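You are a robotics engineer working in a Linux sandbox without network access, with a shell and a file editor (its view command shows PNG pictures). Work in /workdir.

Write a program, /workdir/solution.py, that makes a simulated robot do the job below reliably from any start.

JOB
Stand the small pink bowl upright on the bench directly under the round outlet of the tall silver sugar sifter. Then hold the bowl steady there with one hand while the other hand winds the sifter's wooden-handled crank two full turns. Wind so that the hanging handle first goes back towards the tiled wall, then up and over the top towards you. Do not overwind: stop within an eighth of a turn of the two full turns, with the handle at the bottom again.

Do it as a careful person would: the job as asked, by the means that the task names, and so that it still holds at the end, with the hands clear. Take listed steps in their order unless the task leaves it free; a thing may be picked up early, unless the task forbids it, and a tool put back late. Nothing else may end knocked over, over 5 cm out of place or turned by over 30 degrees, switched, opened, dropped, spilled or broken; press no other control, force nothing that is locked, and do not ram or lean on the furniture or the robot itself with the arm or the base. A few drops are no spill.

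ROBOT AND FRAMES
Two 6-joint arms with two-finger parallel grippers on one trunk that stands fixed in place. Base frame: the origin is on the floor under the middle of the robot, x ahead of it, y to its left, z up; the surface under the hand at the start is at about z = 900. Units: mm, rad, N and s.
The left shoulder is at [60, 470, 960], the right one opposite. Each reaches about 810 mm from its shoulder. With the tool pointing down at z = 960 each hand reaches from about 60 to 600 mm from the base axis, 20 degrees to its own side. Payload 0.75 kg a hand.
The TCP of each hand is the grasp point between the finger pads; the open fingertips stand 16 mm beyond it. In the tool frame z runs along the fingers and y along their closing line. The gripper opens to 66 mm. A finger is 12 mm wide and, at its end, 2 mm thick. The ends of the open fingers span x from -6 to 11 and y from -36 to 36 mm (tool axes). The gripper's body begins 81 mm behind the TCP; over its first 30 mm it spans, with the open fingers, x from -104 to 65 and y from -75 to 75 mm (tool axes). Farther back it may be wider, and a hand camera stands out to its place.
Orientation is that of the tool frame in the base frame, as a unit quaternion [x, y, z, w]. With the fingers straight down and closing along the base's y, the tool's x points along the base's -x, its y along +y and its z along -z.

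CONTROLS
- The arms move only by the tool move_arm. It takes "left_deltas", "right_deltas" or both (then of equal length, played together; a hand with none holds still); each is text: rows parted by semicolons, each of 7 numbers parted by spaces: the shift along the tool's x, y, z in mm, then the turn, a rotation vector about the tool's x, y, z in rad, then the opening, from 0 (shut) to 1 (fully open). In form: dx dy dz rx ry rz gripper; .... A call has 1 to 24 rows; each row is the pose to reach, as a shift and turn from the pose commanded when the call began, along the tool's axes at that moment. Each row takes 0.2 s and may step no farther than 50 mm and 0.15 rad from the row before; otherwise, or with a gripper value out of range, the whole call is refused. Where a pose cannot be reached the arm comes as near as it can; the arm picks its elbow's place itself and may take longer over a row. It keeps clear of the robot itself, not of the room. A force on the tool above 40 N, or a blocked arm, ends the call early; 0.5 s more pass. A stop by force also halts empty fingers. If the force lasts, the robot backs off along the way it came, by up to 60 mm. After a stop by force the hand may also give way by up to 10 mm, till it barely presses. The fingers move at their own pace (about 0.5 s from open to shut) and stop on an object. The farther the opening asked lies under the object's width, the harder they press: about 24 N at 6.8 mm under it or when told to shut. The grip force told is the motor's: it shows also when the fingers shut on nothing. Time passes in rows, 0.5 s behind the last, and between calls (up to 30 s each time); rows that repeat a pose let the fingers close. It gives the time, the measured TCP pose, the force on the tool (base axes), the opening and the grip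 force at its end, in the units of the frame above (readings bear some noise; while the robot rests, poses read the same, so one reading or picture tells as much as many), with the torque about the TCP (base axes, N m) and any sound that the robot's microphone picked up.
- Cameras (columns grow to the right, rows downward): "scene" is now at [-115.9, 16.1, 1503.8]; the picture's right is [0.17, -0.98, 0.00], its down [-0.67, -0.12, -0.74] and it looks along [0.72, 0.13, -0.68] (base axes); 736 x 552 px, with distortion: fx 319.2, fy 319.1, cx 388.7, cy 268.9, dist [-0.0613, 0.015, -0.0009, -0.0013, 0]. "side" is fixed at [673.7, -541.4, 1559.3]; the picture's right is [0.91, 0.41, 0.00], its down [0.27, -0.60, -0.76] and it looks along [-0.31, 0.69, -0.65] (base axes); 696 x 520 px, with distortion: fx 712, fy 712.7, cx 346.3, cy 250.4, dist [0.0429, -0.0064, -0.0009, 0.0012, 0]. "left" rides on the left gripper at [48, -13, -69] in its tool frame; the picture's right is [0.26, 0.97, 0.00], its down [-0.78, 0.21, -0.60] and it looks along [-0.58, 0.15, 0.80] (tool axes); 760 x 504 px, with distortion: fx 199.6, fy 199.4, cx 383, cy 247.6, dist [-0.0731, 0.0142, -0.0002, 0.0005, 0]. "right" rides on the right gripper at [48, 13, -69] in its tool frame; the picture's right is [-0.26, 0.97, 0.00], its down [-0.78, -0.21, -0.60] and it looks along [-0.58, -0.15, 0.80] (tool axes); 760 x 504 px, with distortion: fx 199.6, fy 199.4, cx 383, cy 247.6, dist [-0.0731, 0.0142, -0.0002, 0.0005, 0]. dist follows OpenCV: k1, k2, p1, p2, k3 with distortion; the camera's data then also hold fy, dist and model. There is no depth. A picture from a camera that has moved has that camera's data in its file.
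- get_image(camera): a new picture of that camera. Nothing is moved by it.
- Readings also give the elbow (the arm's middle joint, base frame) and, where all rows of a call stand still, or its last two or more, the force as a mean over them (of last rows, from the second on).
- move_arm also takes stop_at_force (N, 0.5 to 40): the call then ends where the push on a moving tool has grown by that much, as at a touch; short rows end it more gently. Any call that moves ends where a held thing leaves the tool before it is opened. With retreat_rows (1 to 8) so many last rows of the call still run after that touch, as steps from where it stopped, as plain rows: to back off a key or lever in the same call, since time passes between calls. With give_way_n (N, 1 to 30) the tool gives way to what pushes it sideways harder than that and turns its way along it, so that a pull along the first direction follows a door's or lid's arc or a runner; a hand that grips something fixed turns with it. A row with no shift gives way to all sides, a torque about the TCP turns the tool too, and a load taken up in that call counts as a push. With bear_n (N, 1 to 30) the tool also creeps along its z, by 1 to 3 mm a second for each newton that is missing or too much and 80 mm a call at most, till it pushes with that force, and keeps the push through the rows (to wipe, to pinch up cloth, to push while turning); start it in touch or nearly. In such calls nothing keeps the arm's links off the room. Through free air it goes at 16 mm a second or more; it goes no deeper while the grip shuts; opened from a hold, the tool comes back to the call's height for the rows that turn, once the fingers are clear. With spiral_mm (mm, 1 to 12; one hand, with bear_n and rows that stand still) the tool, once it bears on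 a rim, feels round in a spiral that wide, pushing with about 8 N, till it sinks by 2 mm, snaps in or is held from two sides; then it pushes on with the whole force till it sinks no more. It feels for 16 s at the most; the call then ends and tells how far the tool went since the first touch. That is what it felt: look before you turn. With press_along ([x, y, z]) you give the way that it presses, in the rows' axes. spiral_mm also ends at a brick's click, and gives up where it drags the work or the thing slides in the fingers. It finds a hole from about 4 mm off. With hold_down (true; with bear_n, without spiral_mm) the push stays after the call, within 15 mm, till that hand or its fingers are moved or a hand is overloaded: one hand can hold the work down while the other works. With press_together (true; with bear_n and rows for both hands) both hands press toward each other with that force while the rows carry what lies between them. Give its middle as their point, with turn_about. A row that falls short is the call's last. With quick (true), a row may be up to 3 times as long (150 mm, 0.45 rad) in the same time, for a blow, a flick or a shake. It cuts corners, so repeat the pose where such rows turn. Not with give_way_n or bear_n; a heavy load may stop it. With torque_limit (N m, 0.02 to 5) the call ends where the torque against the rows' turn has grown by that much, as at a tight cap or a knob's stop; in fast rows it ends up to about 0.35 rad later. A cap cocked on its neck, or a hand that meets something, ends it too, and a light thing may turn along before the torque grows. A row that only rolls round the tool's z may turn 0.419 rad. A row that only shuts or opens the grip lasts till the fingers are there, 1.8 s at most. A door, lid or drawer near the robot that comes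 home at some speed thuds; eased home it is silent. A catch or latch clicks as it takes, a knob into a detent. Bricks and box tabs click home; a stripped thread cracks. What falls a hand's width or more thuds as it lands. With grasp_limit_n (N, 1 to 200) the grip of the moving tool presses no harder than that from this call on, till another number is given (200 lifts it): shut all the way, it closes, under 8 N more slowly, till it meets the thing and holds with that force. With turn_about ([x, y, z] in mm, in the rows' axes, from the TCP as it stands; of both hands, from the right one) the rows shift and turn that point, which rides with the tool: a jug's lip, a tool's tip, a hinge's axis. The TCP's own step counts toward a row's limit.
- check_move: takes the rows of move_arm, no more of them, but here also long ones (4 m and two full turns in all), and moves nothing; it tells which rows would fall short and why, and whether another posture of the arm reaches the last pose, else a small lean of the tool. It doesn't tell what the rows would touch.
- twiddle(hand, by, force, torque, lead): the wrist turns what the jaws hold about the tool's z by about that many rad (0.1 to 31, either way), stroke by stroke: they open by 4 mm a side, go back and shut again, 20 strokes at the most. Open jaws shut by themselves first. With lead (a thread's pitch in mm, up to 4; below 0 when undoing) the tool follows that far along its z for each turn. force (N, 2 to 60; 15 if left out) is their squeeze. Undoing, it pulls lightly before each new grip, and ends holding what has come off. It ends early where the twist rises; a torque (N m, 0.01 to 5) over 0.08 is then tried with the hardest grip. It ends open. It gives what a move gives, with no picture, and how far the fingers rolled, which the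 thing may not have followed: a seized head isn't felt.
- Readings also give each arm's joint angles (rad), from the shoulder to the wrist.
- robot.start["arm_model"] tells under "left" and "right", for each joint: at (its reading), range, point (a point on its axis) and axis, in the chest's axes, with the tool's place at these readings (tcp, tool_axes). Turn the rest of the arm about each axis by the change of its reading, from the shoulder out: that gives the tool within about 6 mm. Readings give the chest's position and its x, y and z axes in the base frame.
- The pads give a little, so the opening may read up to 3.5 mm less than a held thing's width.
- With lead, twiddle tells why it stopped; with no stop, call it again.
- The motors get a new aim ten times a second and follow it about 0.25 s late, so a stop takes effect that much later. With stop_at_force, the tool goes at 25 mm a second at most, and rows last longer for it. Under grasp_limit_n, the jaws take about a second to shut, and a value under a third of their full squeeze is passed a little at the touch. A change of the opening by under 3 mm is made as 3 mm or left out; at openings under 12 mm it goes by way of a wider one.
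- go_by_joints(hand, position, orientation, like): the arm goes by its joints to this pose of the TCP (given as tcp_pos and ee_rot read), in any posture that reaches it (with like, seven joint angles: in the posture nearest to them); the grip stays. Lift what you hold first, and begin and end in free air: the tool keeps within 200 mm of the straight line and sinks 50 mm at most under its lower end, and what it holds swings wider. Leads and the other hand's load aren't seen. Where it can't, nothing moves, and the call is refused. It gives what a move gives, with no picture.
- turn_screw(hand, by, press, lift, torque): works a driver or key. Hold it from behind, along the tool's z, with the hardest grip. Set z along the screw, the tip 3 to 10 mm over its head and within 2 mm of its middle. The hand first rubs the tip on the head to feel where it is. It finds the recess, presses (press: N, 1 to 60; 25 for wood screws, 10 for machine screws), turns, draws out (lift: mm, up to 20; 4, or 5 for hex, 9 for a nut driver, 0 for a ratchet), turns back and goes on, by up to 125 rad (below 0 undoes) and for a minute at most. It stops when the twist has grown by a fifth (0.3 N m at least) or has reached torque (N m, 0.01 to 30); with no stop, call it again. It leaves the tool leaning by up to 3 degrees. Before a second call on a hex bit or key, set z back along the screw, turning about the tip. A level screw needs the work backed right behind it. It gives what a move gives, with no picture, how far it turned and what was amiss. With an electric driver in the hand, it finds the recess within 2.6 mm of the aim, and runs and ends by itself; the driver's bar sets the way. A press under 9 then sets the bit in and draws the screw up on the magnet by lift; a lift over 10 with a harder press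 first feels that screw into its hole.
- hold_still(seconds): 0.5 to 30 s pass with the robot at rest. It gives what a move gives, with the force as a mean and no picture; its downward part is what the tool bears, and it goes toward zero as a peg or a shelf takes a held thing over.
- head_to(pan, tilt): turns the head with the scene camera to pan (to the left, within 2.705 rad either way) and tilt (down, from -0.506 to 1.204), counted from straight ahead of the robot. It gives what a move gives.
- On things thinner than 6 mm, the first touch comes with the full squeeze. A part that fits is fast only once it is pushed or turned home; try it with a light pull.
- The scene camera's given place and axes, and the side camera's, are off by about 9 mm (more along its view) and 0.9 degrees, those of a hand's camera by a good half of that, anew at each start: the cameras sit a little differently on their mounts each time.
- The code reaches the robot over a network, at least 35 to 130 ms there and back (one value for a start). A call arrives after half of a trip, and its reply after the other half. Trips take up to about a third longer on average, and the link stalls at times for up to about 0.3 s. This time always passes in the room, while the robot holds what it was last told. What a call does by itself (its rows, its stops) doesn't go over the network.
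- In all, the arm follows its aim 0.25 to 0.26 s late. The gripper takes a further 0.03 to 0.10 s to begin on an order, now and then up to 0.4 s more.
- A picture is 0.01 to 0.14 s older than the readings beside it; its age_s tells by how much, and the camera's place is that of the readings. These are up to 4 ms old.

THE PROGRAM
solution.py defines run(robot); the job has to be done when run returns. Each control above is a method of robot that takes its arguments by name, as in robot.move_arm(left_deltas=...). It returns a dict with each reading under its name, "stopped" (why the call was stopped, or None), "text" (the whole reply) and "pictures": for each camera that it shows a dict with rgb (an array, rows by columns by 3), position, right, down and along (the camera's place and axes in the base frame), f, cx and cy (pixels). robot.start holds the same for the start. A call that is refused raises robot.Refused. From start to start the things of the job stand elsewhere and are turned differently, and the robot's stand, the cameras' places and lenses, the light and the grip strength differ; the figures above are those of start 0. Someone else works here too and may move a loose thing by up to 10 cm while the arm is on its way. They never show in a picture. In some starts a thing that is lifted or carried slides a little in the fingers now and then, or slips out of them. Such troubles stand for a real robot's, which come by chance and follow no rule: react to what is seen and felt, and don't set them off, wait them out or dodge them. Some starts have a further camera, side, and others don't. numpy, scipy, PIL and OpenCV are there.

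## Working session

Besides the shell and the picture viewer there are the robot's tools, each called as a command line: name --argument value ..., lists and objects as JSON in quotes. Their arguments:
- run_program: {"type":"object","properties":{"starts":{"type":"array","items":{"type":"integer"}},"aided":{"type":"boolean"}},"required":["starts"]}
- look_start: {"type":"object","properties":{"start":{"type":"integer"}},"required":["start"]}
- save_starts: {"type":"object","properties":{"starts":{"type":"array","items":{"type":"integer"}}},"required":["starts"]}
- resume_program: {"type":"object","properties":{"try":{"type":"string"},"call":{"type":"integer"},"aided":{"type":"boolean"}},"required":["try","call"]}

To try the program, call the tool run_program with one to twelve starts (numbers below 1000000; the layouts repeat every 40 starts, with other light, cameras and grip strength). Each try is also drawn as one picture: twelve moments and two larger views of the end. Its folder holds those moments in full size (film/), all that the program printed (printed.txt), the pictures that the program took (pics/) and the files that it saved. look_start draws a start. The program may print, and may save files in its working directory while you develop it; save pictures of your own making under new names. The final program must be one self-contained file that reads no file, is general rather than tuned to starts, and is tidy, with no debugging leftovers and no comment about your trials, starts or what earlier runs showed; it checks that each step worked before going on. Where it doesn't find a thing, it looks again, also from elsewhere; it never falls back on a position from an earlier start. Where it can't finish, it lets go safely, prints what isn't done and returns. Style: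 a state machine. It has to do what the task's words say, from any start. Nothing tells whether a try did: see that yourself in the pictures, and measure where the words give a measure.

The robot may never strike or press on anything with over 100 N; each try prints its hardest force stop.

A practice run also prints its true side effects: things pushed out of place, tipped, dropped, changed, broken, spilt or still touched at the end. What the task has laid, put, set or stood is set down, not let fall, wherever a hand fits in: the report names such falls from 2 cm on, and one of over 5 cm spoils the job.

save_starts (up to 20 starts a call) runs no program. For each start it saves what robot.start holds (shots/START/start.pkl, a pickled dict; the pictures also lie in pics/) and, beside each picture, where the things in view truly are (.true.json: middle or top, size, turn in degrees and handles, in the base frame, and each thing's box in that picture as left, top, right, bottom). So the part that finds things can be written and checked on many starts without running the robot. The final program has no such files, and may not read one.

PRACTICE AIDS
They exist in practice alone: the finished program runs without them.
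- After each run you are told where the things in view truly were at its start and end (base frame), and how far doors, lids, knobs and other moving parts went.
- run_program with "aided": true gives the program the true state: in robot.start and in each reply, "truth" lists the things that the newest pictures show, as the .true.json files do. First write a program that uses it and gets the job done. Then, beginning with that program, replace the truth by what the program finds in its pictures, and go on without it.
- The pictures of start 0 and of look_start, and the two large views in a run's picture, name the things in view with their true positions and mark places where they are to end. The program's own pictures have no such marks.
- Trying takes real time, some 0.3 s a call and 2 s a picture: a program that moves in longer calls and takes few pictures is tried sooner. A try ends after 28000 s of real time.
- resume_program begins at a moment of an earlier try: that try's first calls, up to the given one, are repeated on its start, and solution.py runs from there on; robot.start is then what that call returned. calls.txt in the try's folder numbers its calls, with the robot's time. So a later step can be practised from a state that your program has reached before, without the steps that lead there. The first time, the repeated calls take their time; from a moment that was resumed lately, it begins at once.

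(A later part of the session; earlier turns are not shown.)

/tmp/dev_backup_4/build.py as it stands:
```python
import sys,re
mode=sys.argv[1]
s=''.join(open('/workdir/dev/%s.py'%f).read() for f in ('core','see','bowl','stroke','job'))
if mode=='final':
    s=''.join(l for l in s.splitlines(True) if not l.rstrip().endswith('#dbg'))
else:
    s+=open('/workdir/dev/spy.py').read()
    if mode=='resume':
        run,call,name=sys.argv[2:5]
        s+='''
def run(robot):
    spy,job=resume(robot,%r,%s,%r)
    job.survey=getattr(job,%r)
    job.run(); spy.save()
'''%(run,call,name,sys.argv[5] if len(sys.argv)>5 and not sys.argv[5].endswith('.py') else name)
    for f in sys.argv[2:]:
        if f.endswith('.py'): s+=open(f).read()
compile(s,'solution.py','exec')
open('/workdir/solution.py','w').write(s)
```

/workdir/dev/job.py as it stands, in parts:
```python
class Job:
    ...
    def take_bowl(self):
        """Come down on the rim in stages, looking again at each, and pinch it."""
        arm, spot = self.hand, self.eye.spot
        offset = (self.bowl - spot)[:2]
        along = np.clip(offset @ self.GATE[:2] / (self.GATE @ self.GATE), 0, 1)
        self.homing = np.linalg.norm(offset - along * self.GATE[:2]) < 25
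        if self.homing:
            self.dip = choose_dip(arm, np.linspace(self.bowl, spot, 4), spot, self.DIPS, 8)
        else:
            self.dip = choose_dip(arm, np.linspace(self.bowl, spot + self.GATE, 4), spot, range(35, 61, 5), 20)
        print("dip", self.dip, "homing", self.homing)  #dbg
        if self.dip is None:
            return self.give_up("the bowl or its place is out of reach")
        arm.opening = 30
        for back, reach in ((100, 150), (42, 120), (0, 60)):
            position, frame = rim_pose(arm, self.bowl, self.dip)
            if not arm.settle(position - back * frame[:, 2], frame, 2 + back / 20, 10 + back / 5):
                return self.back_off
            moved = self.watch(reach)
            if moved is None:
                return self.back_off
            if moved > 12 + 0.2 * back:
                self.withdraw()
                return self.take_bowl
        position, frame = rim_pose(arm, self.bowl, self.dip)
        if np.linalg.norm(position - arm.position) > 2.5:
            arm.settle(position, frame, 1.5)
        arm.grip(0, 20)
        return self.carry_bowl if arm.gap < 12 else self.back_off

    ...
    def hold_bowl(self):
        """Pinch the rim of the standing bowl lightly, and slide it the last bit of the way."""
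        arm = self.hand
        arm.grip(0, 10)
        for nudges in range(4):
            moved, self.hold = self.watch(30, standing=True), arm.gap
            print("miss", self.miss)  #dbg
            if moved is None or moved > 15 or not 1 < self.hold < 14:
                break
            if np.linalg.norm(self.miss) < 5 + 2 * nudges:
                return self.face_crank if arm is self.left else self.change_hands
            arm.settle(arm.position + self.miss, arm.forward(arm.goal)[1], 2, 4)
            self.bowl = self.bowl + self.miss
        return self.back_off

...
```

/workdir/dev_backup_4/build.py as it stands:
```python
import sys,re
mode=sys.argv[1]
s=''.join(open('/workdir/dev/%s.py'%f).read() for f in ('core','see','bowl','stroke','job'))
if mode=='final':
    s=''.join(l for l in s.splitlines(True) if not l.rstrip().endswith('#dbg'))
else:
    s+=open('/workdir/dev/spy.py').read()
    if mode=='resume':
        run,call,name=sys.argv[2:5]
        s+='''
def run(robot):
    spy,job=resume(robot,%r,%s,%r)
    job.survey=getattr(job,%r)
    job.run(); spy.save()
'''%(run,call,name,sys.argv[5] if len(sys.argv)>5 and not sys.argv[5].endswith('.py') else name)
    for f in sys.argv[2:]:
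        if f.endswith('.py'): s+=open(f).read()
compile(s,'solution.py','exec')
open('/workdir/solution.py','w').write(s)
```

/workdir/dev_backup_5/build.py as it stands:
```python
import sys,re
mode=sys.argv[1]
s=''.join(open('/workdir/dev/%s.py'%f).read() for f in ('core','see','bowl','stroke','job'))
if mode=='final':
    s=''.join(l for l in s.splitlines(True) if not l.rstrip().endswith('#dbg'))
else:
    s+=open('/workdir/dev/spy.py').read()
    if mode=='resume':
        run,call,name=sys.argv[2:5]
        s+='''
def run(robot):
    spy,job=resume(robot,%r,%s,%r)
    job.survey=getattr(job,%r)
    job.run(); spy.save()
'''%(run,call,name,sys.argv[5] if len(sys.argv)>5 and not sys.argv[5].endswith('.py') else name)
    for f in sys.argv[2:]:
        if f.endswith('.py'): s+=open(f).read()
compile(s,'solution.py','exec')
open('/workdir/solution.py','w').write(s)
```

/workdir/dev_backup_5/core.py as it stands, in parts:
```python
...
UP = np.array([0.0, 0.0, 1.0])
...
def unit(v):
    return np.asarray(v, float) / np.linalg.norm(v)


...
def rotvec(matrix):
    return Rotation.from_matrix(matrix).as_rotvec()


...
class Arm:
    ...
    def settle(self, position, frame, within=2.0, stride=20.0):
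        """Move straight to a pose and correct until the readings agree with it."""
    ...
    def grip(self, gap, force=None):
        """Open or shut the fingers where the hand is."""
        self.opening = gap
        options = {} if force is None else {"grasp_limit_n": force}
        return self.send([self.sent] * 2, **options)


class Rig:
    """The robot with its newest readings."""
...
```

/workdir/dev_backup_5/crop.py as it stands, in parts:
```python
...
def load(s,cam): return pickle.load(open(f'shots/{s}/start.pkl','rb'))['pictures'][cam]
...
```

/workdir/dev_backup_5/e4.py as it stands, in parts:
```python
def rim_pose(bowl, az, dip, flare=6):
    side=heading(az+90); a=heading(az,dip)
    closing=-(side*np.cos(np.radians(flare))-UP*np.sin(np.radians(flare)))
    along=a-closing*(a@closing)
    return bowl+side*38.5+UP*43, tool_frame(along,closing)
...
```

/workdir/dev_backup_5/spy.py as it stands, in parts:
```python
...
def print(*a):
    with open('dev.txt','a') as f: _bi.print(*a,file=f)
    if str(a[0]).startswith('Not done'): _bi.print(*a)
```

```bash
cd /workdir && cat > dev/pinchpos.py <<'E'
import sys,glob,pickle,numpy as np
exec(''.join(open('/workdir/dev/%s.py'%f).read() for f in ('core','see','bowl')))
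np.set_printoptions(precision=1,suppress=True,linewidth=200)
class R: pass
for run in sys.argv[1:]:
  for d in sorted(glob.glob('/workdir/runs/%s*'%run)):
    try: log=pickle.load(open(d+'/log.pkl','rb')); st=pickle.load(open(d+'/states.pkl','rb'))
    except Exception: continue
    for (c,n),s in st.items():
        if n!='hold_bowl': continue
        now={}; T={}
        for _,_,r in log[:c+1]: now.update(r); T.update({t['name']:t for t in r.get('truth',[]) or []})
        r=R(); r.start=now; rig=Rig(r); side='left' if now['left_finger_gap']<50 else 'right'; arm=getattr(rig,side); arm.__dict__.update(s[side])
        p,f=rim_pose(arm,s['job']['bowl'],s['job']['dip']); e=arm.position-p
        T2={t['name']:t for t in log[c+2][2].get('truth',[]) or []}
        sh=np.array(T2['small bowl']['centre'])-T['small bowl']['centre'] if 'small bowl' in T2 else None
        ends=[k for k,m in st if m=='let_go']
        al=unit(f[:,2]*[1,1,0])
        print(d.split('/')[-1],c,side[0],'dip',s['job']['dip'],'along %.0f across %.0f up %.0f'%(e@al,e@np.cross(UP,al),e[2]),'rot',np.round(np.degrees(rotvec(f.T@arm.frame))),'gap %.1f'%log[c+1][2][side+'_finger_gap'],'shift',sh,'tilt',T2.get('small bowl',{}).get('tilt'),'endgap',log[ends[0]-1][2].get('left_finger_gap'))
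E
python dev/pinchpos.py 036 038 039 040
```

```text
036_start41 65 l dip 42 along -3 across -3 up 1 rot [-0. -1.  0.] gap 7.8 shift [-1.  0.  0.] tilt 0 endgap 7.6
036_start44 72 l dip 42 along -7 across -9 up 8 rot [-1. -1.  1.] gap 3.4 shift [ 1. -8.  0.] tilt 0 endgap 3.4
036_start45 56 l dip 42 along -11 across -3 up 4 rot [-1. -0.  0.] gap 3.6 shift [-7.  1.  1.] tilt 3 endgap 3.6
036_start46 60 l dip 42 along -3 across -8 up 6 rot [-1. -1.  0.] gap 6.9 shift [-2. -5.  0.] tilt 0 endgap 6.4
036_start53 70 l dip 42 along -1 across -7 up 7 rot [-1.  0.  0.] gap 3.6 shift [ 8. -7.  0.] tilt 0 endgap 3.6
036_start54 59 l dip 42 along -6 across -1 up 8 rot [-0. -0. -0.] gap 3.5 shift [-4.  3.  0.] tilt 0 endgap 3.5
036_start58 72 l dip 42 along -11 across -2 up 8 rot [-0.  0.  0.] gap 3.4 shift [-6.  2.  0.] tilt 1 endgap 3.4
036_start61 63 l dip 42 along -5 across -9 up 4 rot [-1. -0.  1.] gap 6.9 shift [-3. -6.  0.] tilt 2 endgap 6.3
036_start66 67 l dip 42 along -3 across -2 up 2 rot [ 0. -0. -0.] gap 9.0 shift [2. 0. 0.] tilt 0 endgap 8.7
036_start74 56 l dip 36 along -8 across -0 up 8 rot [ 0. -0. -0.] gap 4.8 shift [-3.  0.  1.] tilt 3 endgap 3.5
036_start76 68 l dip 36 along -20 across -8 up 13 rot [-1. -0.  0.] gap 3.5 shift [-2. -8.  0.] tilt 0 endgap 3.5
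036_start79 65 l dip 42 along -4 across -1 up 3 rot [ 0. -1.  0.] gap 3.5 shift [1. 2. 0.] tilt 1 endgap 3.5
038_start84 65 l dip 42 along -2 across -1 up 10 rot [-0.  0. -0.] gap 3.6 shift [1. 1. 0.] tilt 0 endgap 3.6
038_start88 72 l dip 42 along -7 across 0 up 14 rot [-1. -1. -0.] gap 3.5 shift [ 0. -1.  0.] tilt 0 endgap 3.5
039_start1003 44 l dip 36 along -12 across -2 up 9 rot [-0.  2. -1.] gap 3.4 shift [-6.  1.  1.] tilt 4 endgap 3.4
039_start1008 85 l dip 42 along -11 across -4 up 5 rot [-0. -0.  0.] gap 5.4 shift [-4. -2.  2.] tilt 4 endgap 4.4
039_start1013 60 l dip 42 along -4 across -1 up 2 rot [-0. -0.  0.] gap 8.8 shift [0. 0. 0.] tilt 0 endgap 8.8
039_start1020 65 l dip 36 along -7 across -4 up 6 rot [-1.  0.  1.] gap 8.1 shift [-2. -3.  0.] tilt 2 endgap 7.5
039_start1023 38 l dip 36 along -6 across -2 up 1 rot [-0.  0.  0.] gap 7.1 shift [-2. -1.  0.] tilt 1 endgap 6.8
039_start1026 65 l dip 42 along -3 across -3 up 1 rot [ 0. -0.  0.] gap 9.8 shift [1. 0. 0.] tilt 0 endgap 9.4
039_start1027 68 l dip 42 along -1 across -1 up 2 rot [-0.  0. -0.] gap 8.9 shift [2. 0. 0.] tilt 1 endgap 7.4
039_start1032 63 l dip 42 along -7 across -5 up 11 rot [-1. -0.  1.] gap 3.3 shift [ 5. -7.  0.] tilt 2 endgap 3.3
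039_start1033 43 l dip 36 along -13 across -4 up 8 rot [-0. -0.  1.] gap 4.3 shift [-5. -1.  1.] tilt 3 endgap 3.8
039_start1043 78 l dip 36 along -7 across -1 up 5 rot [-1.  1.  0.] gap 3.6 shift [-6.  5.  0.] tilt 0 endgap 3.6
039_start1060 41 l dip 36 along -9 across -1 up 4 rot [-0. -0.  0.] gap 3.6 shift [-6.  1.  0.] tilt 1 endgap 3.4
039_start1063 46 l dip 36 along -5 across -2 up 3 rot [0. 0. 0.] gap 8.8 shift [-1.  0.  0.] tilt 1 endgap 8.4
040_start1003 44 l dip 36 along -15 across -8 up 9 rot [-0. -1.  0.] gap 0.0 shift [0. 0. 0.] tilt 0 endgap 3.5
040_start1003 71 l dip 36 along -5 across -3 up 10 rot [-0.  1. -0.] gap 4.8 shift [ 3. -3.  1.] tilt 2 endgap 3.5
040_start1003 165 l dip 36 along -18 across 0 up 14 rot [-0.  1. -0.] gap 0.0 shift [0. 0. 0.] tilt 0 endgap 3.5
040_start1003 192 l dip 36 along -8 across -4 up 6 rot [-1.  1. -0.] gap 3.6 shift [0. 0. 0.] tilt 2 endgap 3.5
040_start1004 46 l dip 42 along 0 across -1 up 0 rot [ 0. -0. -0.] gap 8.4 shift [2. 2. 0.] tilt 2 endgap 8.1
040_start1005 58 l dip 42 along -8 across 1 up 3 rot [-0. -0.  0.] gap 7.9 shift [-2.  1.  1.] tilt 3 endgap 7.7
040_start1016 88 l dip 42 along -2 across -7 up 5 rot [-0. -0. -0.] gap 3.6 shift [ 2. -5.  0.] tilt 0 endgap 3.4
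040_start1031 63 r dip 36 along -1 across -3 up 0 rot [ 0. -0.  0.] gap 9.6 shift [-1.  2.  1.] tilt 3 endgap 30.0
040_start1034 64 l dip 36 along -9 across -8 up 9 rot [-1. -0.  0.] gap 6.1 shift [-3. -7.  0.] tilt 1 endgap 6.1
040_start1071 70 r dip 36 along -8 across -8 up 5 rot [0. 0. 1.] gap 5.2 shift [ 0. -5.  2.] tilt 5 endgap 30.0
040_start1073 73 l dip 36 along -10 across -2 up 10 rot [-0. -1.  0.] gap 6.1 shift [-2. -1.  0.] tilt 1 endgap 3.6
```

```bash
cd /workdir && python - <<'E'
s=open('dev/job.py').read()
old='''        position, frame = rim_pose(arm, self.bowl, self.dip)
        if np.linalg.norm(position - arm.position) > 2.5:
            arm.settle(position, frame, 1.5)
        arm.grip(0, 20)
        return self.carry_bowl if arm.gap < 12 else self.back_off
'''
new='''        return self.carry_bowl if self.pinch_rim(20) else self.back_off

    def pinch_rim(self, force):
        """Bring the open fingers right on to the rim where it was last seen, and shut them on it."""
        arm = self.hand
        position, frame = rim_pose(arm, self.bowl, self.dip)
        if np.linalg.norm(position - arm.position) > 2.5:
            arm.settle(position, frame, 1.5)
        arm.grip(0, force)
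        return 1 < arm.gap < 12
'''
assert old in s
s=s.replace(old,new)
old='''        arm.grip(0, 10)
        for nudges in range(4):
'''
new='''        if not self.pinch_rim(10):
            return self.back_off
        for nudges in range(4):
'''
assert old in s
s=s.replace(old,new)
open('dev/job.py','w').write(s)
E
grep -h "== carry_bowl" -A2 runs/03[5-9]*/dev.txt runs/040*/dev.txt | grep -o "gap [0-9.]*" | sort -k2 -n | awk '{print $2}' | tr '\n' ' '; python dev/build.py dev
```

```text
3.2 3.2 3.2 3.3 3.4 3.4 3.4 3.5 3.5 3.6 4.1 4.1 4.3 4.7 4.7 4.8 4.8 5.0 5.0 5.6 5.7 5.8 5.8 5.8 6.0 6.0 6.0 6.0 6.3 6.4 6.4 6.7 6.7 6.7 6.7 6.8 7.1 7.2 7.2 7.2 7.4 7.4 7.4 7.5 7.6 7.7 7.7 7.7 7.8 7.8 7.8 7.9 7.9 8.0 8.1 8.1 8.1 8.1 8.2 8.3 8.3 8.4 8.4 8.4 8.4 8.5 8.5 8.5 8.6 8.6 8.6 8.6 8.6 8.7 9.0 9.0 9.2 9.2 9.4 9.4 9.6 9.7 9.9 66.0 66.0 66.0 66.0 66.0 66.0 66.0 66.0 66.0 66.0 66.0 66.0 66.0 66.0 66.0 66.0 66.0 66.0 66.1 66.1 66.1 66.1 
```

run_program --starts '[1003,1100,1103,1113,1076,1048,1044,1111,1072,1058]' --aided true

```text
start 1003: the program ran to its end; ended at 586 s after 406 calls; force stops 2, the hardest at 40 N; side effects: none; picture: runs/041_start1003/film.png
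truly, at the start (base frame, mm): small bowl middle [605.0, 58.0, 928.0], turned 4.0 degrees; sugar sifter stand top [690.0, 70.0, 900.0], turned 180.0 degrees; sugar sifter crank middle [690.0, -15.0, 1033.0], turned to 0.0 degrees (shut 0.0, open 360.0); egg wash bowl middle [490.0, -150.0, 920.0], turned 180.0 degrees; plum pastry middle [469.0, 260.0, 915.0]; chilled pie in its tin middle [612.0, -150.0, 915.0], turned 180.0 degrees
truly, at the end (base frame, mm): small bowl middle [688.0, 79.0, 928.0], turned 5.0 degrees; sugar sifter stand top [690.0, 70.0, 900.0], turned 180.0 degrees; sugar sifter crank middle [679.0, -15.0, 1034.0], turned to 710.7 degrees (shut 0.0, open 360.0); chilled pie in its tin middle [612.0, -150.0, 915.0], turned 180.0 degrees; glazing brush middle [785.0, -160.0, 906.0], turned -90.0 degrees; dough ball middle [810.0, -330.0, 919.0]; plum pastry middle [469.0, 260.0, 915.0]; poppy seed mill crank middle [690.0, 395.0, 1033.0], turned to 0.0 degrees (shut 0.0, open 360.0); rolling pin middle [630.0, -450.0, 928.0], turned -90.0 degrees; egg wash bowl middle [490.0, -150.0, 920.0], turned 180.0 degrees; dough ball middle [810.0, -450.0, 920.0]; baking tray middle [840.0, -450.0, 908.0], turned -90.0 degrees; small steel bowl middle [690.0, 480.0, 930.0], turned 180.0 degrees; dough ball middle [810.0, -570.0, 919.0]; nozzle drawer middle [481.0, -350.0, 697.0], slid to 0.0 (shut 0.0, open 370.0)
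truly, parts that move: sugar sifter crank turns from 0 (shut) to 360 (open) degrees: 0 at the start, -3.6 to 710.7 on the way, 710.7 at the end; poppy seed mill crank turns from 0 (shut) to 360 (open) degrees: 0 at the start, 0 to 0 on the way, 0 at the end; nozzle drawer slides from 0 (shut) to 370 (open) mm: 0 at the start, 0 to 0 on the way, 0 at the end

start 1100: the program ran to its end; ended at 844 s after 622 calls; force stops 1, the hardest at 40 N; side effects: none; picture: runs/041_start1100/film.png
truly, at the start (base frame, mm): small bowl middle [602.0, 29.0, 928.0], turned -127.0 degrees; sugar sifter stand top [690.0, 70.0, 900.0], turned 180.0 degrees; sugar sifter crank middle [690.0, -15.0, 1033.0], turned to 0.0 degrees (shut 0.0, open 360.0); egg wash bowl middle [490.0, -150.0, 920.0], turned 180.0 degrees; plum pastry middle [469.0, 260.0, 915.0]; chilled pie in its tin middle [612.0, -150.0, 915.0], turned 180.0 degrees
truly, at the end (base frame, mm): small bowl middle [689.0, 78.0, 928.0], turned -73.0 degrees; sugar sifter stand top [690.0, 70.0, 900.0], turned 180.0 degrees; sugar sifter crank middle [689.0, -15.0, 1033.0], turned to 719.5 degrees (shut 0.0, open 360.0); dough ball middle [810.0, -330.0, 919.0]; glazing brush middle [785.0, -160.0, 906.0], turned -90.0 degrees; plum pastry middle [469.0, 260.0, 915.0]; chilled pie in its tin middle [612.0, -150.0, 915.0], turned 180.0 degrees; dough ball middle [810.0, -450.0, 920.0]; baking tray middle [840.0, -450.0, 908.0], turned -90.0 degrees; rolling pin middle [630.0, -450.0, 928.0], turned -90.0 degrees; poppy seed mill crank middle [690.0, 395.0, 1033.0], turned to 0.0 degrees (shut 0.0, open 360.0); egg wash bowl middle [490.0, -150.0, 920.0], turned 180.0 degrees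; dough ball middle [810.0, -570.0, 919.0]; small steel bowl middle [690.0, 480.0, 930.0], turned 180.0 degrees; nozzle drawer middle [481.0, -350.0, 697.0], slid to 0.0 (shut 0.0, open 370.0)
truly, parts that move: sugar sifter crank turns from 0 (shut) to 360 (open) degrees: 0 at the start, -1.7 to 719.5 on the way, 719.5 at the end; poppy seed mill crank turns from 0 (shut) to 360 (open) degrees: 0 at the start, 0 to 0 on the way, 0 at the end; nozzle drawer slides from 0 (shut) to 370 (open) mm: 0 at the start, 0 to 0 on the way, 0 at the end

start 1103: the program ran to its end; ended at 580 s after 414 calls; force stops 2, the hardest at 40 N; side effects: none; picture: runs/041_start1103/film.png
truly, at the start (base frame, mm): small bowl middle [552.0, 70.0, 928.0], turned 147.0 degrees; sugar sifter stand top [690.0, 70.0, 900.0], turned 180.0 degrees; sugar sifter crank middle [690.0, -15.0, 1033.0], turned to 0.0 degrees (shut 0.0, open 360.0); poppy seed tin lid middle [490.0, 620.0, 1010.0], turned -90.0 degrees; poppy seed tin middle [490.0, 620.0, 950.0], turned -90.0 degrees; bread roll middle [460.0, 900.0, 917.0]; egg wash bowl middle [490.0, -150.0, 920.0], turned 180.0 degrees; jam filler lever middle [658.0, 747.0, 1108.0], turned to -0.0 degrees (shut 0.0, open 45.0); chilled pie in its tin middle [612.0, -150.0, 915.0], turned 180.0 degrees
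truly, at the end (base frame, mm): small bowl middle [698.0, 60.0, 928.0], turned 176.0 degrees; sugar sifter stand top [690.0, 70.0, 900.0], turned 180.0 degrees; sugar sifter crank middle [701.0, -15.0, 1034.0], turned to 729.2 degrees (shut 0.0, open 360.0); dough ball middle [810.0, -330.0, 919.0]; glazing brush middle [785.0, -160.0, 906.0], turned -90.0 degrees; plum pastry middle [469.0, 260.0, 915.0]; chilled pie in its tin middle [612.0, -150.0, 915.0], turned 180.0 degrees; dough ball middle [810.0, -450.0, 920.0]; baking tray middle [840.0, -450.0, 908.0], turned -90.0 degrees; rolling pin middle [630.0, -450.0, 928.0], turned -90.0 degrees; poppy seed mill crank middle [690.0, 395.0, 1033.0], turned to 0.0 degrees (shut 0.0, open 360.0); egg wash bowl middle [490.0, -150.0, 920.0], turned 180.0 degrees; dough ball middle [810.0, -570.0, 919.0]; small steel bowl middle [690.0, 480.0, 930.0], turned 180.0 degrees; nozzle drawer middle [481.0, -350.0, 697.0], slid to 0.0 (shut 0.0, open 370.0)
truly, parts that move: sugar sifter crank turns from 0 (shut) to 360 (open) degrees: 0 at the start, -3.9 to 729.2 on the way, 729.2 at the end; jam filler lever turns from 0 (shut) to 45 (open) degrees: -0 at the start, -0 to -0 on the way, -0 at the end; poppy seed mill crank turns from 0 (shut) to 360 (open) degrees: 0 at the start, 0 to 0 on the way, 0 at the end; nozzle drawer slides from 0 (shut) to 370 (open) mm: 0 at the start, 0 to 0 on the way, 0 at the end

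start 1113: the program ran to its end; ended at 522 s after 390 calls; force stops 0; side effects: none; picture: runs/041_start1113/film.png
truly, at the start (base frame, mm): small bowl middle [580.0, 74.0, 928.0], turned -139.0 degrees; sugar sifter stand top [690.0, 70.0, 900.0], turned 180.0 degrees; sugar sifter crank middle [690.0, -15.0, 1033.0], turned to 0.0 degrees (shut 0.0, open 360.0); poppy seed tin lid middle [490.0, 620.0, 1010.0], turned -90.0 degrees; poppy seed tin middle [490.0, 620.0, 950.0], turned -90.0 degrees; egg wash bowl middle [490.0, -150.0, 920.0], turned 180.0 degrees; bread roll middle [460.0, 900.0, 917.0]; chilled pie in its tin middle [612.0, -150.0, 915.0], turned 180.0 degrees; jam filler lever middle [658.0, 747.0, 1108.0], turned to -0.0 degrees (shut 0.0, open 45.0)
truly, at the end (base frame, mm): small bowl middle [693.0, 69.0, 928.0], turned -113.0 degrees; sugar sifter stand top [690.0, 70.0, 900.0], turned 180.0 degrees; sugar sifter crank middle [698.0, -15.0, 1034.0], turned to 727.3 degrees (shut 0.0, open 360.0); dough ball middle [810.0, -330.0, 919.0]; glazing brush middle [785.0, -160.0, 906.0], turned -90.0 degrees; plum pastry middle [469.0, 260.0, 915.0]; chilled pie in its tin middle [612.0, -150.0, 915.0], turned 180.0 degrees; dough ball middle [810.0, -450.0, 920.0]; baking tray middle [840.0, -450.0, 908.0], turned -90.0 degrees; rolling pin middle [630.0, -450.0, 928.0], turned -90.0 degrees; poppy seed mill crank middle [690.0, 395.0, 1033.0], turned to 0.0 degrees (shut 0.0, open 360.0); egg wash bowl middle [490.0, -150.0, 920.0], turned 180.0 degrees; dough ball middle [810.0, -570.0, 919.0]; small steel bowl middle [690.0, 480.0, 930.0], turned 180.0 degrees; nozzle drawer middle [481.0, -350.0,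 697.0], slid to 0.0 (shut 0.0, open 370.0)
truly, parts that move: sugar sifter crank turns from 0 (shut) to 360 (open) degrees: 0 at the start, -3.8 to 727.3 on the way, 727.3 at the end; jam filler lever turns from 0 (shut) to 45 (open) degrees: -0 at the start, -0 to -0 on the way, -0 at the end; poppy seed mill crank turns from 0 (shut) to 360 (open) degrees: 0 at the start, 0 to 0 on the way, 0 at the end; nozzle drawer slides from 0 (shut) to 370 (open) mm: 0 at the start, 0 to 0 on the way, 0 at the end

start 1076: the program ran to its end; ended at 341 s after 258 calls; force stops 0; side effects: none; picture: runs/041_start1076/film.png
truly, at the start (base frame, mm): small bowl middle [398.0, 13.0, 928.0], turned 59.0 degrees; sugar sifter stand top [640.0, 20.0, 900.0], turned 180.0 degrees; sugar sifter crank middle [640.0, -65.0, 1033.0], turned to 0.0 degrees (shut 0.0, open 360.0); egg wash bowl middle [440.0, -200.0, 920.0], turned 180.0 degrees; plum pastry middle [419.0, 210.0, 915.0]; chilled pie in its tin middle [562.0, -200.0, 915.0], turned 180.0 degrees
truly, at the end (base frame, mm): small bowl middle [643.0, 16.0, 928.0], turned 118.0 degrees; sugar sifter stand top [640.0, 20.0, 900.0], turned 180.0 degrees; sugar sifter crank middle [643.0, -65.0, 1033.0], turned to 722.7 degrees (shut 0.0, open 360.0); glazing brush middle [735.0, -210.0, 906.0], turned -90.0 degrees; dough ball middle [760.0, -380.0, 919.0]; chilled pie in its tin middle [562.0, -200.0, 915.0], turned 180.0 degrees; plum pastry middle [419.0, 210.0, 915.0]; dough ball middle [760.0, -500.0, 920.0]; baking tray middle [790.0, -500.0, 908.0], turned -90.0 degrees; poppy seed mill crank middle [640.0, 345.0, 1033.0], turned to 0.0 degrees (shut 0.0, open 360.0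); rolling pin middle [580.0, -500.0, 928.0], turned -90.0 degrees; egg wash bowl middle [440.0, -200.0, 920.0], turned 180.0 degrees; dough ball middle [760.0, -620.0, 919.0]; small steel bowl middle [640.0, 430.0, 930.0], turned 180.0 degrees; nozzle drawer middle [431.0, -400.0, 697.0], slid to 0.0 (shut 0.0, open 370.0)
truly, parts that move: sugar sifter crank turns from 0 (shut) to 360 (open) degrees: 0 at the start, 0 to 722.7 on the way, 722.7 at the end; poppy seed mill crank turns from 0 (shut) to 360 (open) degrees: 0 at the start, 0 to 0 on the way, 0 at the end; nozzle drawer slides from 0 (shut) to 370 (open) mm: 0 at the start, 0 to 0 on the way, 0 at the end

start 1048: the program ran to its end; ended at 409 s after 318 calls; force stops 0; side effects: none; picture: runs/041_start1048/film.png
truly, at the start (base frame, mm): small bowl middle [380.0, 189.0, 928.0], turned 65.0 degrees; sugar sifter stand top [640.0, 120.0, 900.0], turned 180.0 degrees; sugar sifter crank middle [640.0, 35.0, 1033.0], turned to 0.0 degrees (shut 0.0, open 360.0); egg wash bowl middle [440.0, -100.0, 920.0], turned 180.0 degrees; plum pastry middle [419.0, 310.0, 915.0]; chilled pie in its tin middle [562.0, -100.0, 915.0], turned 180.0 degrees; poppy seed mill crank middle [640.0, 445.0, 1033.0], turned to 0.0 degrees (shut 0.0, open 360.0)
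truly, at the end (base frame, mm): small bowl middle [644.0, 118.0, 928.0], turned 121.0 degrees; sugar sifter stand top [640.0, 120.0, 900.0], turned 180.0 degrees; sugar sifter crank middle [641.0, 35.0, 1033.0], turned to 721.1 degrees (shut 0.0, open 360.0); glazing brush middle [735.0, -110.0, 906.0], turned -90.0 degrees; dough ball middle [760.0, -280.0, 919.0]; plum pastry middle [419.0, 310.0, 915.0]; chilled pie in its tin middle [562.0, -100.0, 915.0], turned 180.0 degrees; dough ball middle [760.0, -400.0, 920.0]; baking tray middle [790.0, -400.0, 908.0], turned -90.0 degrees; poppy seed mill crank middle [640.0, 445.0, 1033.0], turned to 0.0 degrees (shut 0.0, open 360.0); rolling pin middle [580.0, -400.0, 928.0], turned -90.0 degrees; egg wash bowl middle [440.0, -100.0, 920.0], turned 180.0 degrees; dough ball middle [760.0, -520.0, 919.0]; small steel bowl middle [640.0, 530.0, 930.0], turned 180.0 degrees
truly, parts that move: sugar sifter crank turns from 0 (shut) to 360 (open) degrees: 0 at the start, -0.1 to 721.2 on the way, 721.1 at the end; poppy seed mill crank turns from 0 (shut) to 360 (open) degrees: 0 at the start, 0 to 0 on the way, 0 at the end; nozzle drawer slides from 0 (shut) to 370 (open) mm: 0 at the start, 0 to 0 on the way, 0 at the end

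start 1044: the program ran to its end; ended at 293 s after 221 calls; force stops 1, the hardest at 40 N; side effects: none; picture: runs/041_start1044/film.png
truly, at the start (base frame, mm): small bowl middle [412.0, 85.0, 928.0], turned -26.0 degrees; sugar sifter stand top [590.0, 120.0, 900.0], turned 180.0 degrees; sugar sifter crank middle [590.0, 35.0, 1033.0], turned to 0.0 degrees (shut 0.0, open 360.0); egg wash bowl middle [390.0, -100.0, 920.0], turned 180.0 degrees; plum pastry middle [369.0, 310.0, 915.0]; chilled pie in its tin middle [512.0, -100.0, 915.0], turned 180.0 degrees; poppy seed mill crank middle [590.0, 445.0, 1033.0], turned to 0.0 degrees (shut 0.0, open 360.0)
truly, at the end (base frame, mm): small bowl middle [596.0, 116.0, 928.0], turned 3.0 degrees; sugar sifter stand top [590.0, 120.0, 900.0], turned 180.0 degrees; sugar sifter crank middle [591.0, 35.0, 1033.0], turned to 720.4 degrees (shut 0.0, open 360.0); glazing brush middle [685.0, -110.0, 906.0], turned -90.0 degrees; dough ball middle [710.0, -280.0, 919.0]; chilled pie in its tin middle [512.0, -100.0, 915.0], turned 180.0 degrees; plum pastry middle [369.0, 310.0, 915.0]; dough ball middle [710.0, -400.0, 920.0]; baking tray middle [740.0, -400.0, 908.0], turned -90.0 degrees; poppy seed mill crank middle [590.0, 445.0, 1033.0], turned to 0.0 degrees (shut 0.0, open 360.0); rolling pin middle [530.0, -400.0, 928.0], turned -90.0 degrees; egg wash bowl middle [390.0, -100.0, 920.0], turned 180.0 degrees; dough ball middle [710.0, -520.0, 919.0]; small steel bowl middle [590.0, 530.0, 930.0], turned 180.0 degrees
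truly, parts that move: sugar sifter crank turns from 0 (shut) to 360 (open) degrees: 0 at the start, 0 to 720.4 on the way, 720.4 at the end; poppy seed mill crank turns from 0 (shut) to 360 (open) degrees: 0 at the start, 0 to 0 on the way, 0 at the end; nozzle drawer slides from 0 (shut) to 370 (open) mm: 0 at the start, 0 to 0 on the way, 0 at the end

start 1111: the program ran to its end; ended at 312 s after 246 calls; force stops 0; side effects: none; picture: runs/041_start1111/film.png
truly, at the start (base frame, mm): small bowl middle [551.0, -87.0, 928.0], turned -33.0 degrees; sugar sifter stand top [640.0, -130.0, 900.0], turned 180.0 degrees; sugar sifter crank middle [640.0, -215.0, 1033.0], turned to 0.0 degrees (shut 0.0, open 360.0); poppy seed tin lid middle [440.0, 420.0, 1010.0], turned -90.0 degrees; poppy seed tin middle [440.0, 420.0, 950.0], turned -90.0 degrees; jam filler lever middle [608.0, 547.0, 1108.0], turned to -0.0 degrees (shut 0.0, open 45.0); egg wash bowl middle [440.0, -350.0, 920.0], turned 180.0 degrees; bread roll middle [410.0, 700.0, 917.0]; chilled pie in its tin middle [562.0, -350.0, 915.0], turned 180.0 degrees; small steel bowl middle [640.0, 280.0, 930.0], turned 180.0 degrees; poppy seed mill crank middle [640.0, 195.0, 1033.0], turned to 0.0 degrees (shut 0.0, open 360.0); plum pastry middle [419.0, 60.0, 915.0]
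truly, at the end (base frame, mm): small bowl middle [639.0, -125.0, 928.0], turned -19.0 degrees; sugar sifter stand top [640.0, -130.0, 900.0], turned 180.0 degrees; sugar sifter crank middle [650.0, -215.0, 1034.0], turned to 729.1 degrees (shut 0.0, open 360.0); glazing brush middle [735.0, -360.0, 906.0], turned -90.0 degrees; dough ball middle [760.0, -530.0, 919.0]; chilled pie in its tin middle [562.0, -350.0, 915.0], turned 180.0 degrees; egg wash bowl middle [440.0, -350.0, 920.0], turned 180.0 degrees; rolling pin middle [580.0, -650.0, 928.0], turned -90.0 degrees; dough ball middle [760.0, -650.0, 920.0]; baking tray middle [790.0, -650.0, 908.0], turned -90.0 degrees; plum pastry middle [419.0, 60.0, 915.0]; dough ball middle [760.0, -770.0, 919.0]; nozzle drawer middle [431.0, -550.0, 697.0], slid to 0.0 (shut 0.0, open 370.0); poppy seed mill crank middle [640.0, 195.0, 1033.0], turned to 0.0 degrees (shut 0.0, open 360.0)
truly, parts that move: sugar sifter crank turns from 0 (shut) to 360 (open) degrees: 0 at the start, 0 to 729.1 on the way, 729.1 at the end; jam filler lever turns from 0 (shut) to 45 (open) degrees: -0 at the start, -0 to -0 on the way, -0 at the end; poppy seed mill crank turns from 0 (shut) to 360 (open) degrees: 0 at the start, 0 to 0 on the way, 0 at the end; nozzle drawer slides from 0 (shut) to 370 (open) mm: 0 at the start, 0 to 0 on the way, 0 at the end

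start 1072: the program ran to its end; ended at 387 s after 294 calls; force stops 1, the hardest at 40 N; side effects: none; picture: runs/041_start1072/film.png
truly, at the start (base frame, mm): small bowl middle [525.0, 46.0, 928.0], turned -155.0 degrees; sugar sifter stand top [640.0, 120.0, 900.0], turned 180.0 degrees; sugar sifter crank middle [640.0, 35.0, 1033.0], turned to 0.0 degrees (shut 0.0, open 360.0); egg wash bowl middle [440.0, -100.0, 920.0], turned 180.0 degrees; plum pastry middle [419.0, 310.0, 915.0]; chilled pie in its tin middle [562.0, -100.0, 915.0], turned 180.0 degrees; poppy seed mill crank middle [640.0, 445.0, 1033.0], turned to 0.0 degrees (shut 0.0, open 360.0)
truly, at the end (base frame, mm): small bowl middle [641.0, 115.0, 928.0], turned -127.0 degrees; sugar sifter stand top [640.0, 120.0, 900.0], turned 180.0 degrees; sugar sifter crank middle [638.0, 35.0, 1033.0], turned to 718.3 degrees (shut 0.0, open 360.0); glazing brush middle [735.0, -110.0, 906.0], turned -90.0 degrees; dough ball middle [760.0, -280.0, 919.0]; plum pastry middle [419.0, 310.0, 915.0]; chilled pie in its tin middle [562.0, -100.0, 915.0], turned 180.0 degrees; dough ball middle [760.0, -400.0, 920.0]; baking tray middle [790.0, -400.0, 908.0], turned -90.0 degrees; rolling pin middle [580.0, -400.0, 928.0], turned -90.0 degrees; poppy seed mill crank middle [640.0, 445.0, 1033.0], turned to 0.0 degrees (shut 0.0, open 360.0); egg wash bowl middle [440.0, -100.0, 920.0], turned 180.0 degrees; dough ball middle [760.0, -520.0, 919.0]; small steel bowl middle [640.0, 530.0, 930.0], turned 180.0 degrees
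truly, parts that move: sugar sifter crank turns from 0 (shut) to 360 (open) degrees: 0 at the start, 0 to 718.3 on the way, 718.3 at the end; poppy seed mill crank turns from 0 (shut) to 360 (open) degrees: 0 at the start, 0 to 0 on the way, 0 at the end; nozzle drawer slides from 0 (shut) to 370 (open) mm: 0 at the start, 0 to 0 on the way, 0 at the end

start 1058: the program ran to its end; ended at 337 s after 249 calls; force stops 3, the hardest at 40 N; side effects: none; picture: runs/041_start1058/film.png
truly, at the start (base frame, mm): small bowl middle [417.0, 18.0, 928.0], turned -107.0 degrees; sugar sifter stand top [640.0, 70.0, 900.0], turned 180.0 degrees; sugar sifter crank middle [640.0, -15.0, 1033.0], turned to 0.0 degrees (shut 0.0, open 360.0); egg wash bowl middle [440.0, -150.0, 920.0], turned 180.0 degrees; plum pastry middle [419.0, 260.0, 915.0]; chilled pie in its tin middle [562.0, -150.0, 915.0], turned 180.0 degrees
truly, at the end (base frame, mm): small bowl middle [639.0, 68.0, 928.0], turned -82.0 degrees; sugar sifter stand top [640.0, 70.0, 900.0], turned 180.0 degrees; sugar sifter crank middle [641.0, -15.0, 1033.0], turned to 720.5 degrees (shut 0.0, open 360.0); glazing brush middle [735.0, -160.0, 906.0], turned -90.0 degrees; dough ball middle [760.0, -330.0, 919.0]; chilled pie in its tin middle [562.0, -150.0, 915.0], turned 180.0 degrees; plum pastry middle [419.0, 260.0, 915.0]; dough ball middle [760.0, -450.0, 920.0]; baking tray middle [790.0, -450.0, 908.0], turned -90.0 degrees; rolling pin middle [580.0, -450.0, 928.0], turned -90.0 degrees; poppy seed mill crank middle [640.0, 395.0, 1033.0], turned to 0.0 degrees (shut 0.0, open 360.0); egg wash bowl middle [440.0, -150.0, 920.0], turned 180.0 degrees; dough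 ball middle [760.0, -570.0, 919.0]; small steel bowl middle [640.0, 480.0, 930.0], turned 180.0 degrees; nozzle drawer middle [431.0, -350.0, 697.0], slid to 0.0 (shut 0.0, open 370.0)
truly, parts that move: sugar sifter crank turns from 0 (shut) to 360 (open) degrees: 0 at the start, 0 to 720.8 on the way, 720.5 at the end; poppy seed mill crank turns from 0 (shut) to 360 (open) degrees: 0 at the start, 0 to 0 on the way, 0 at the end; nozzle drawer slides from 0 (shut) to 370 (open) mm: 0 at the start, 0 to 0 on the way, 0 at the end
```

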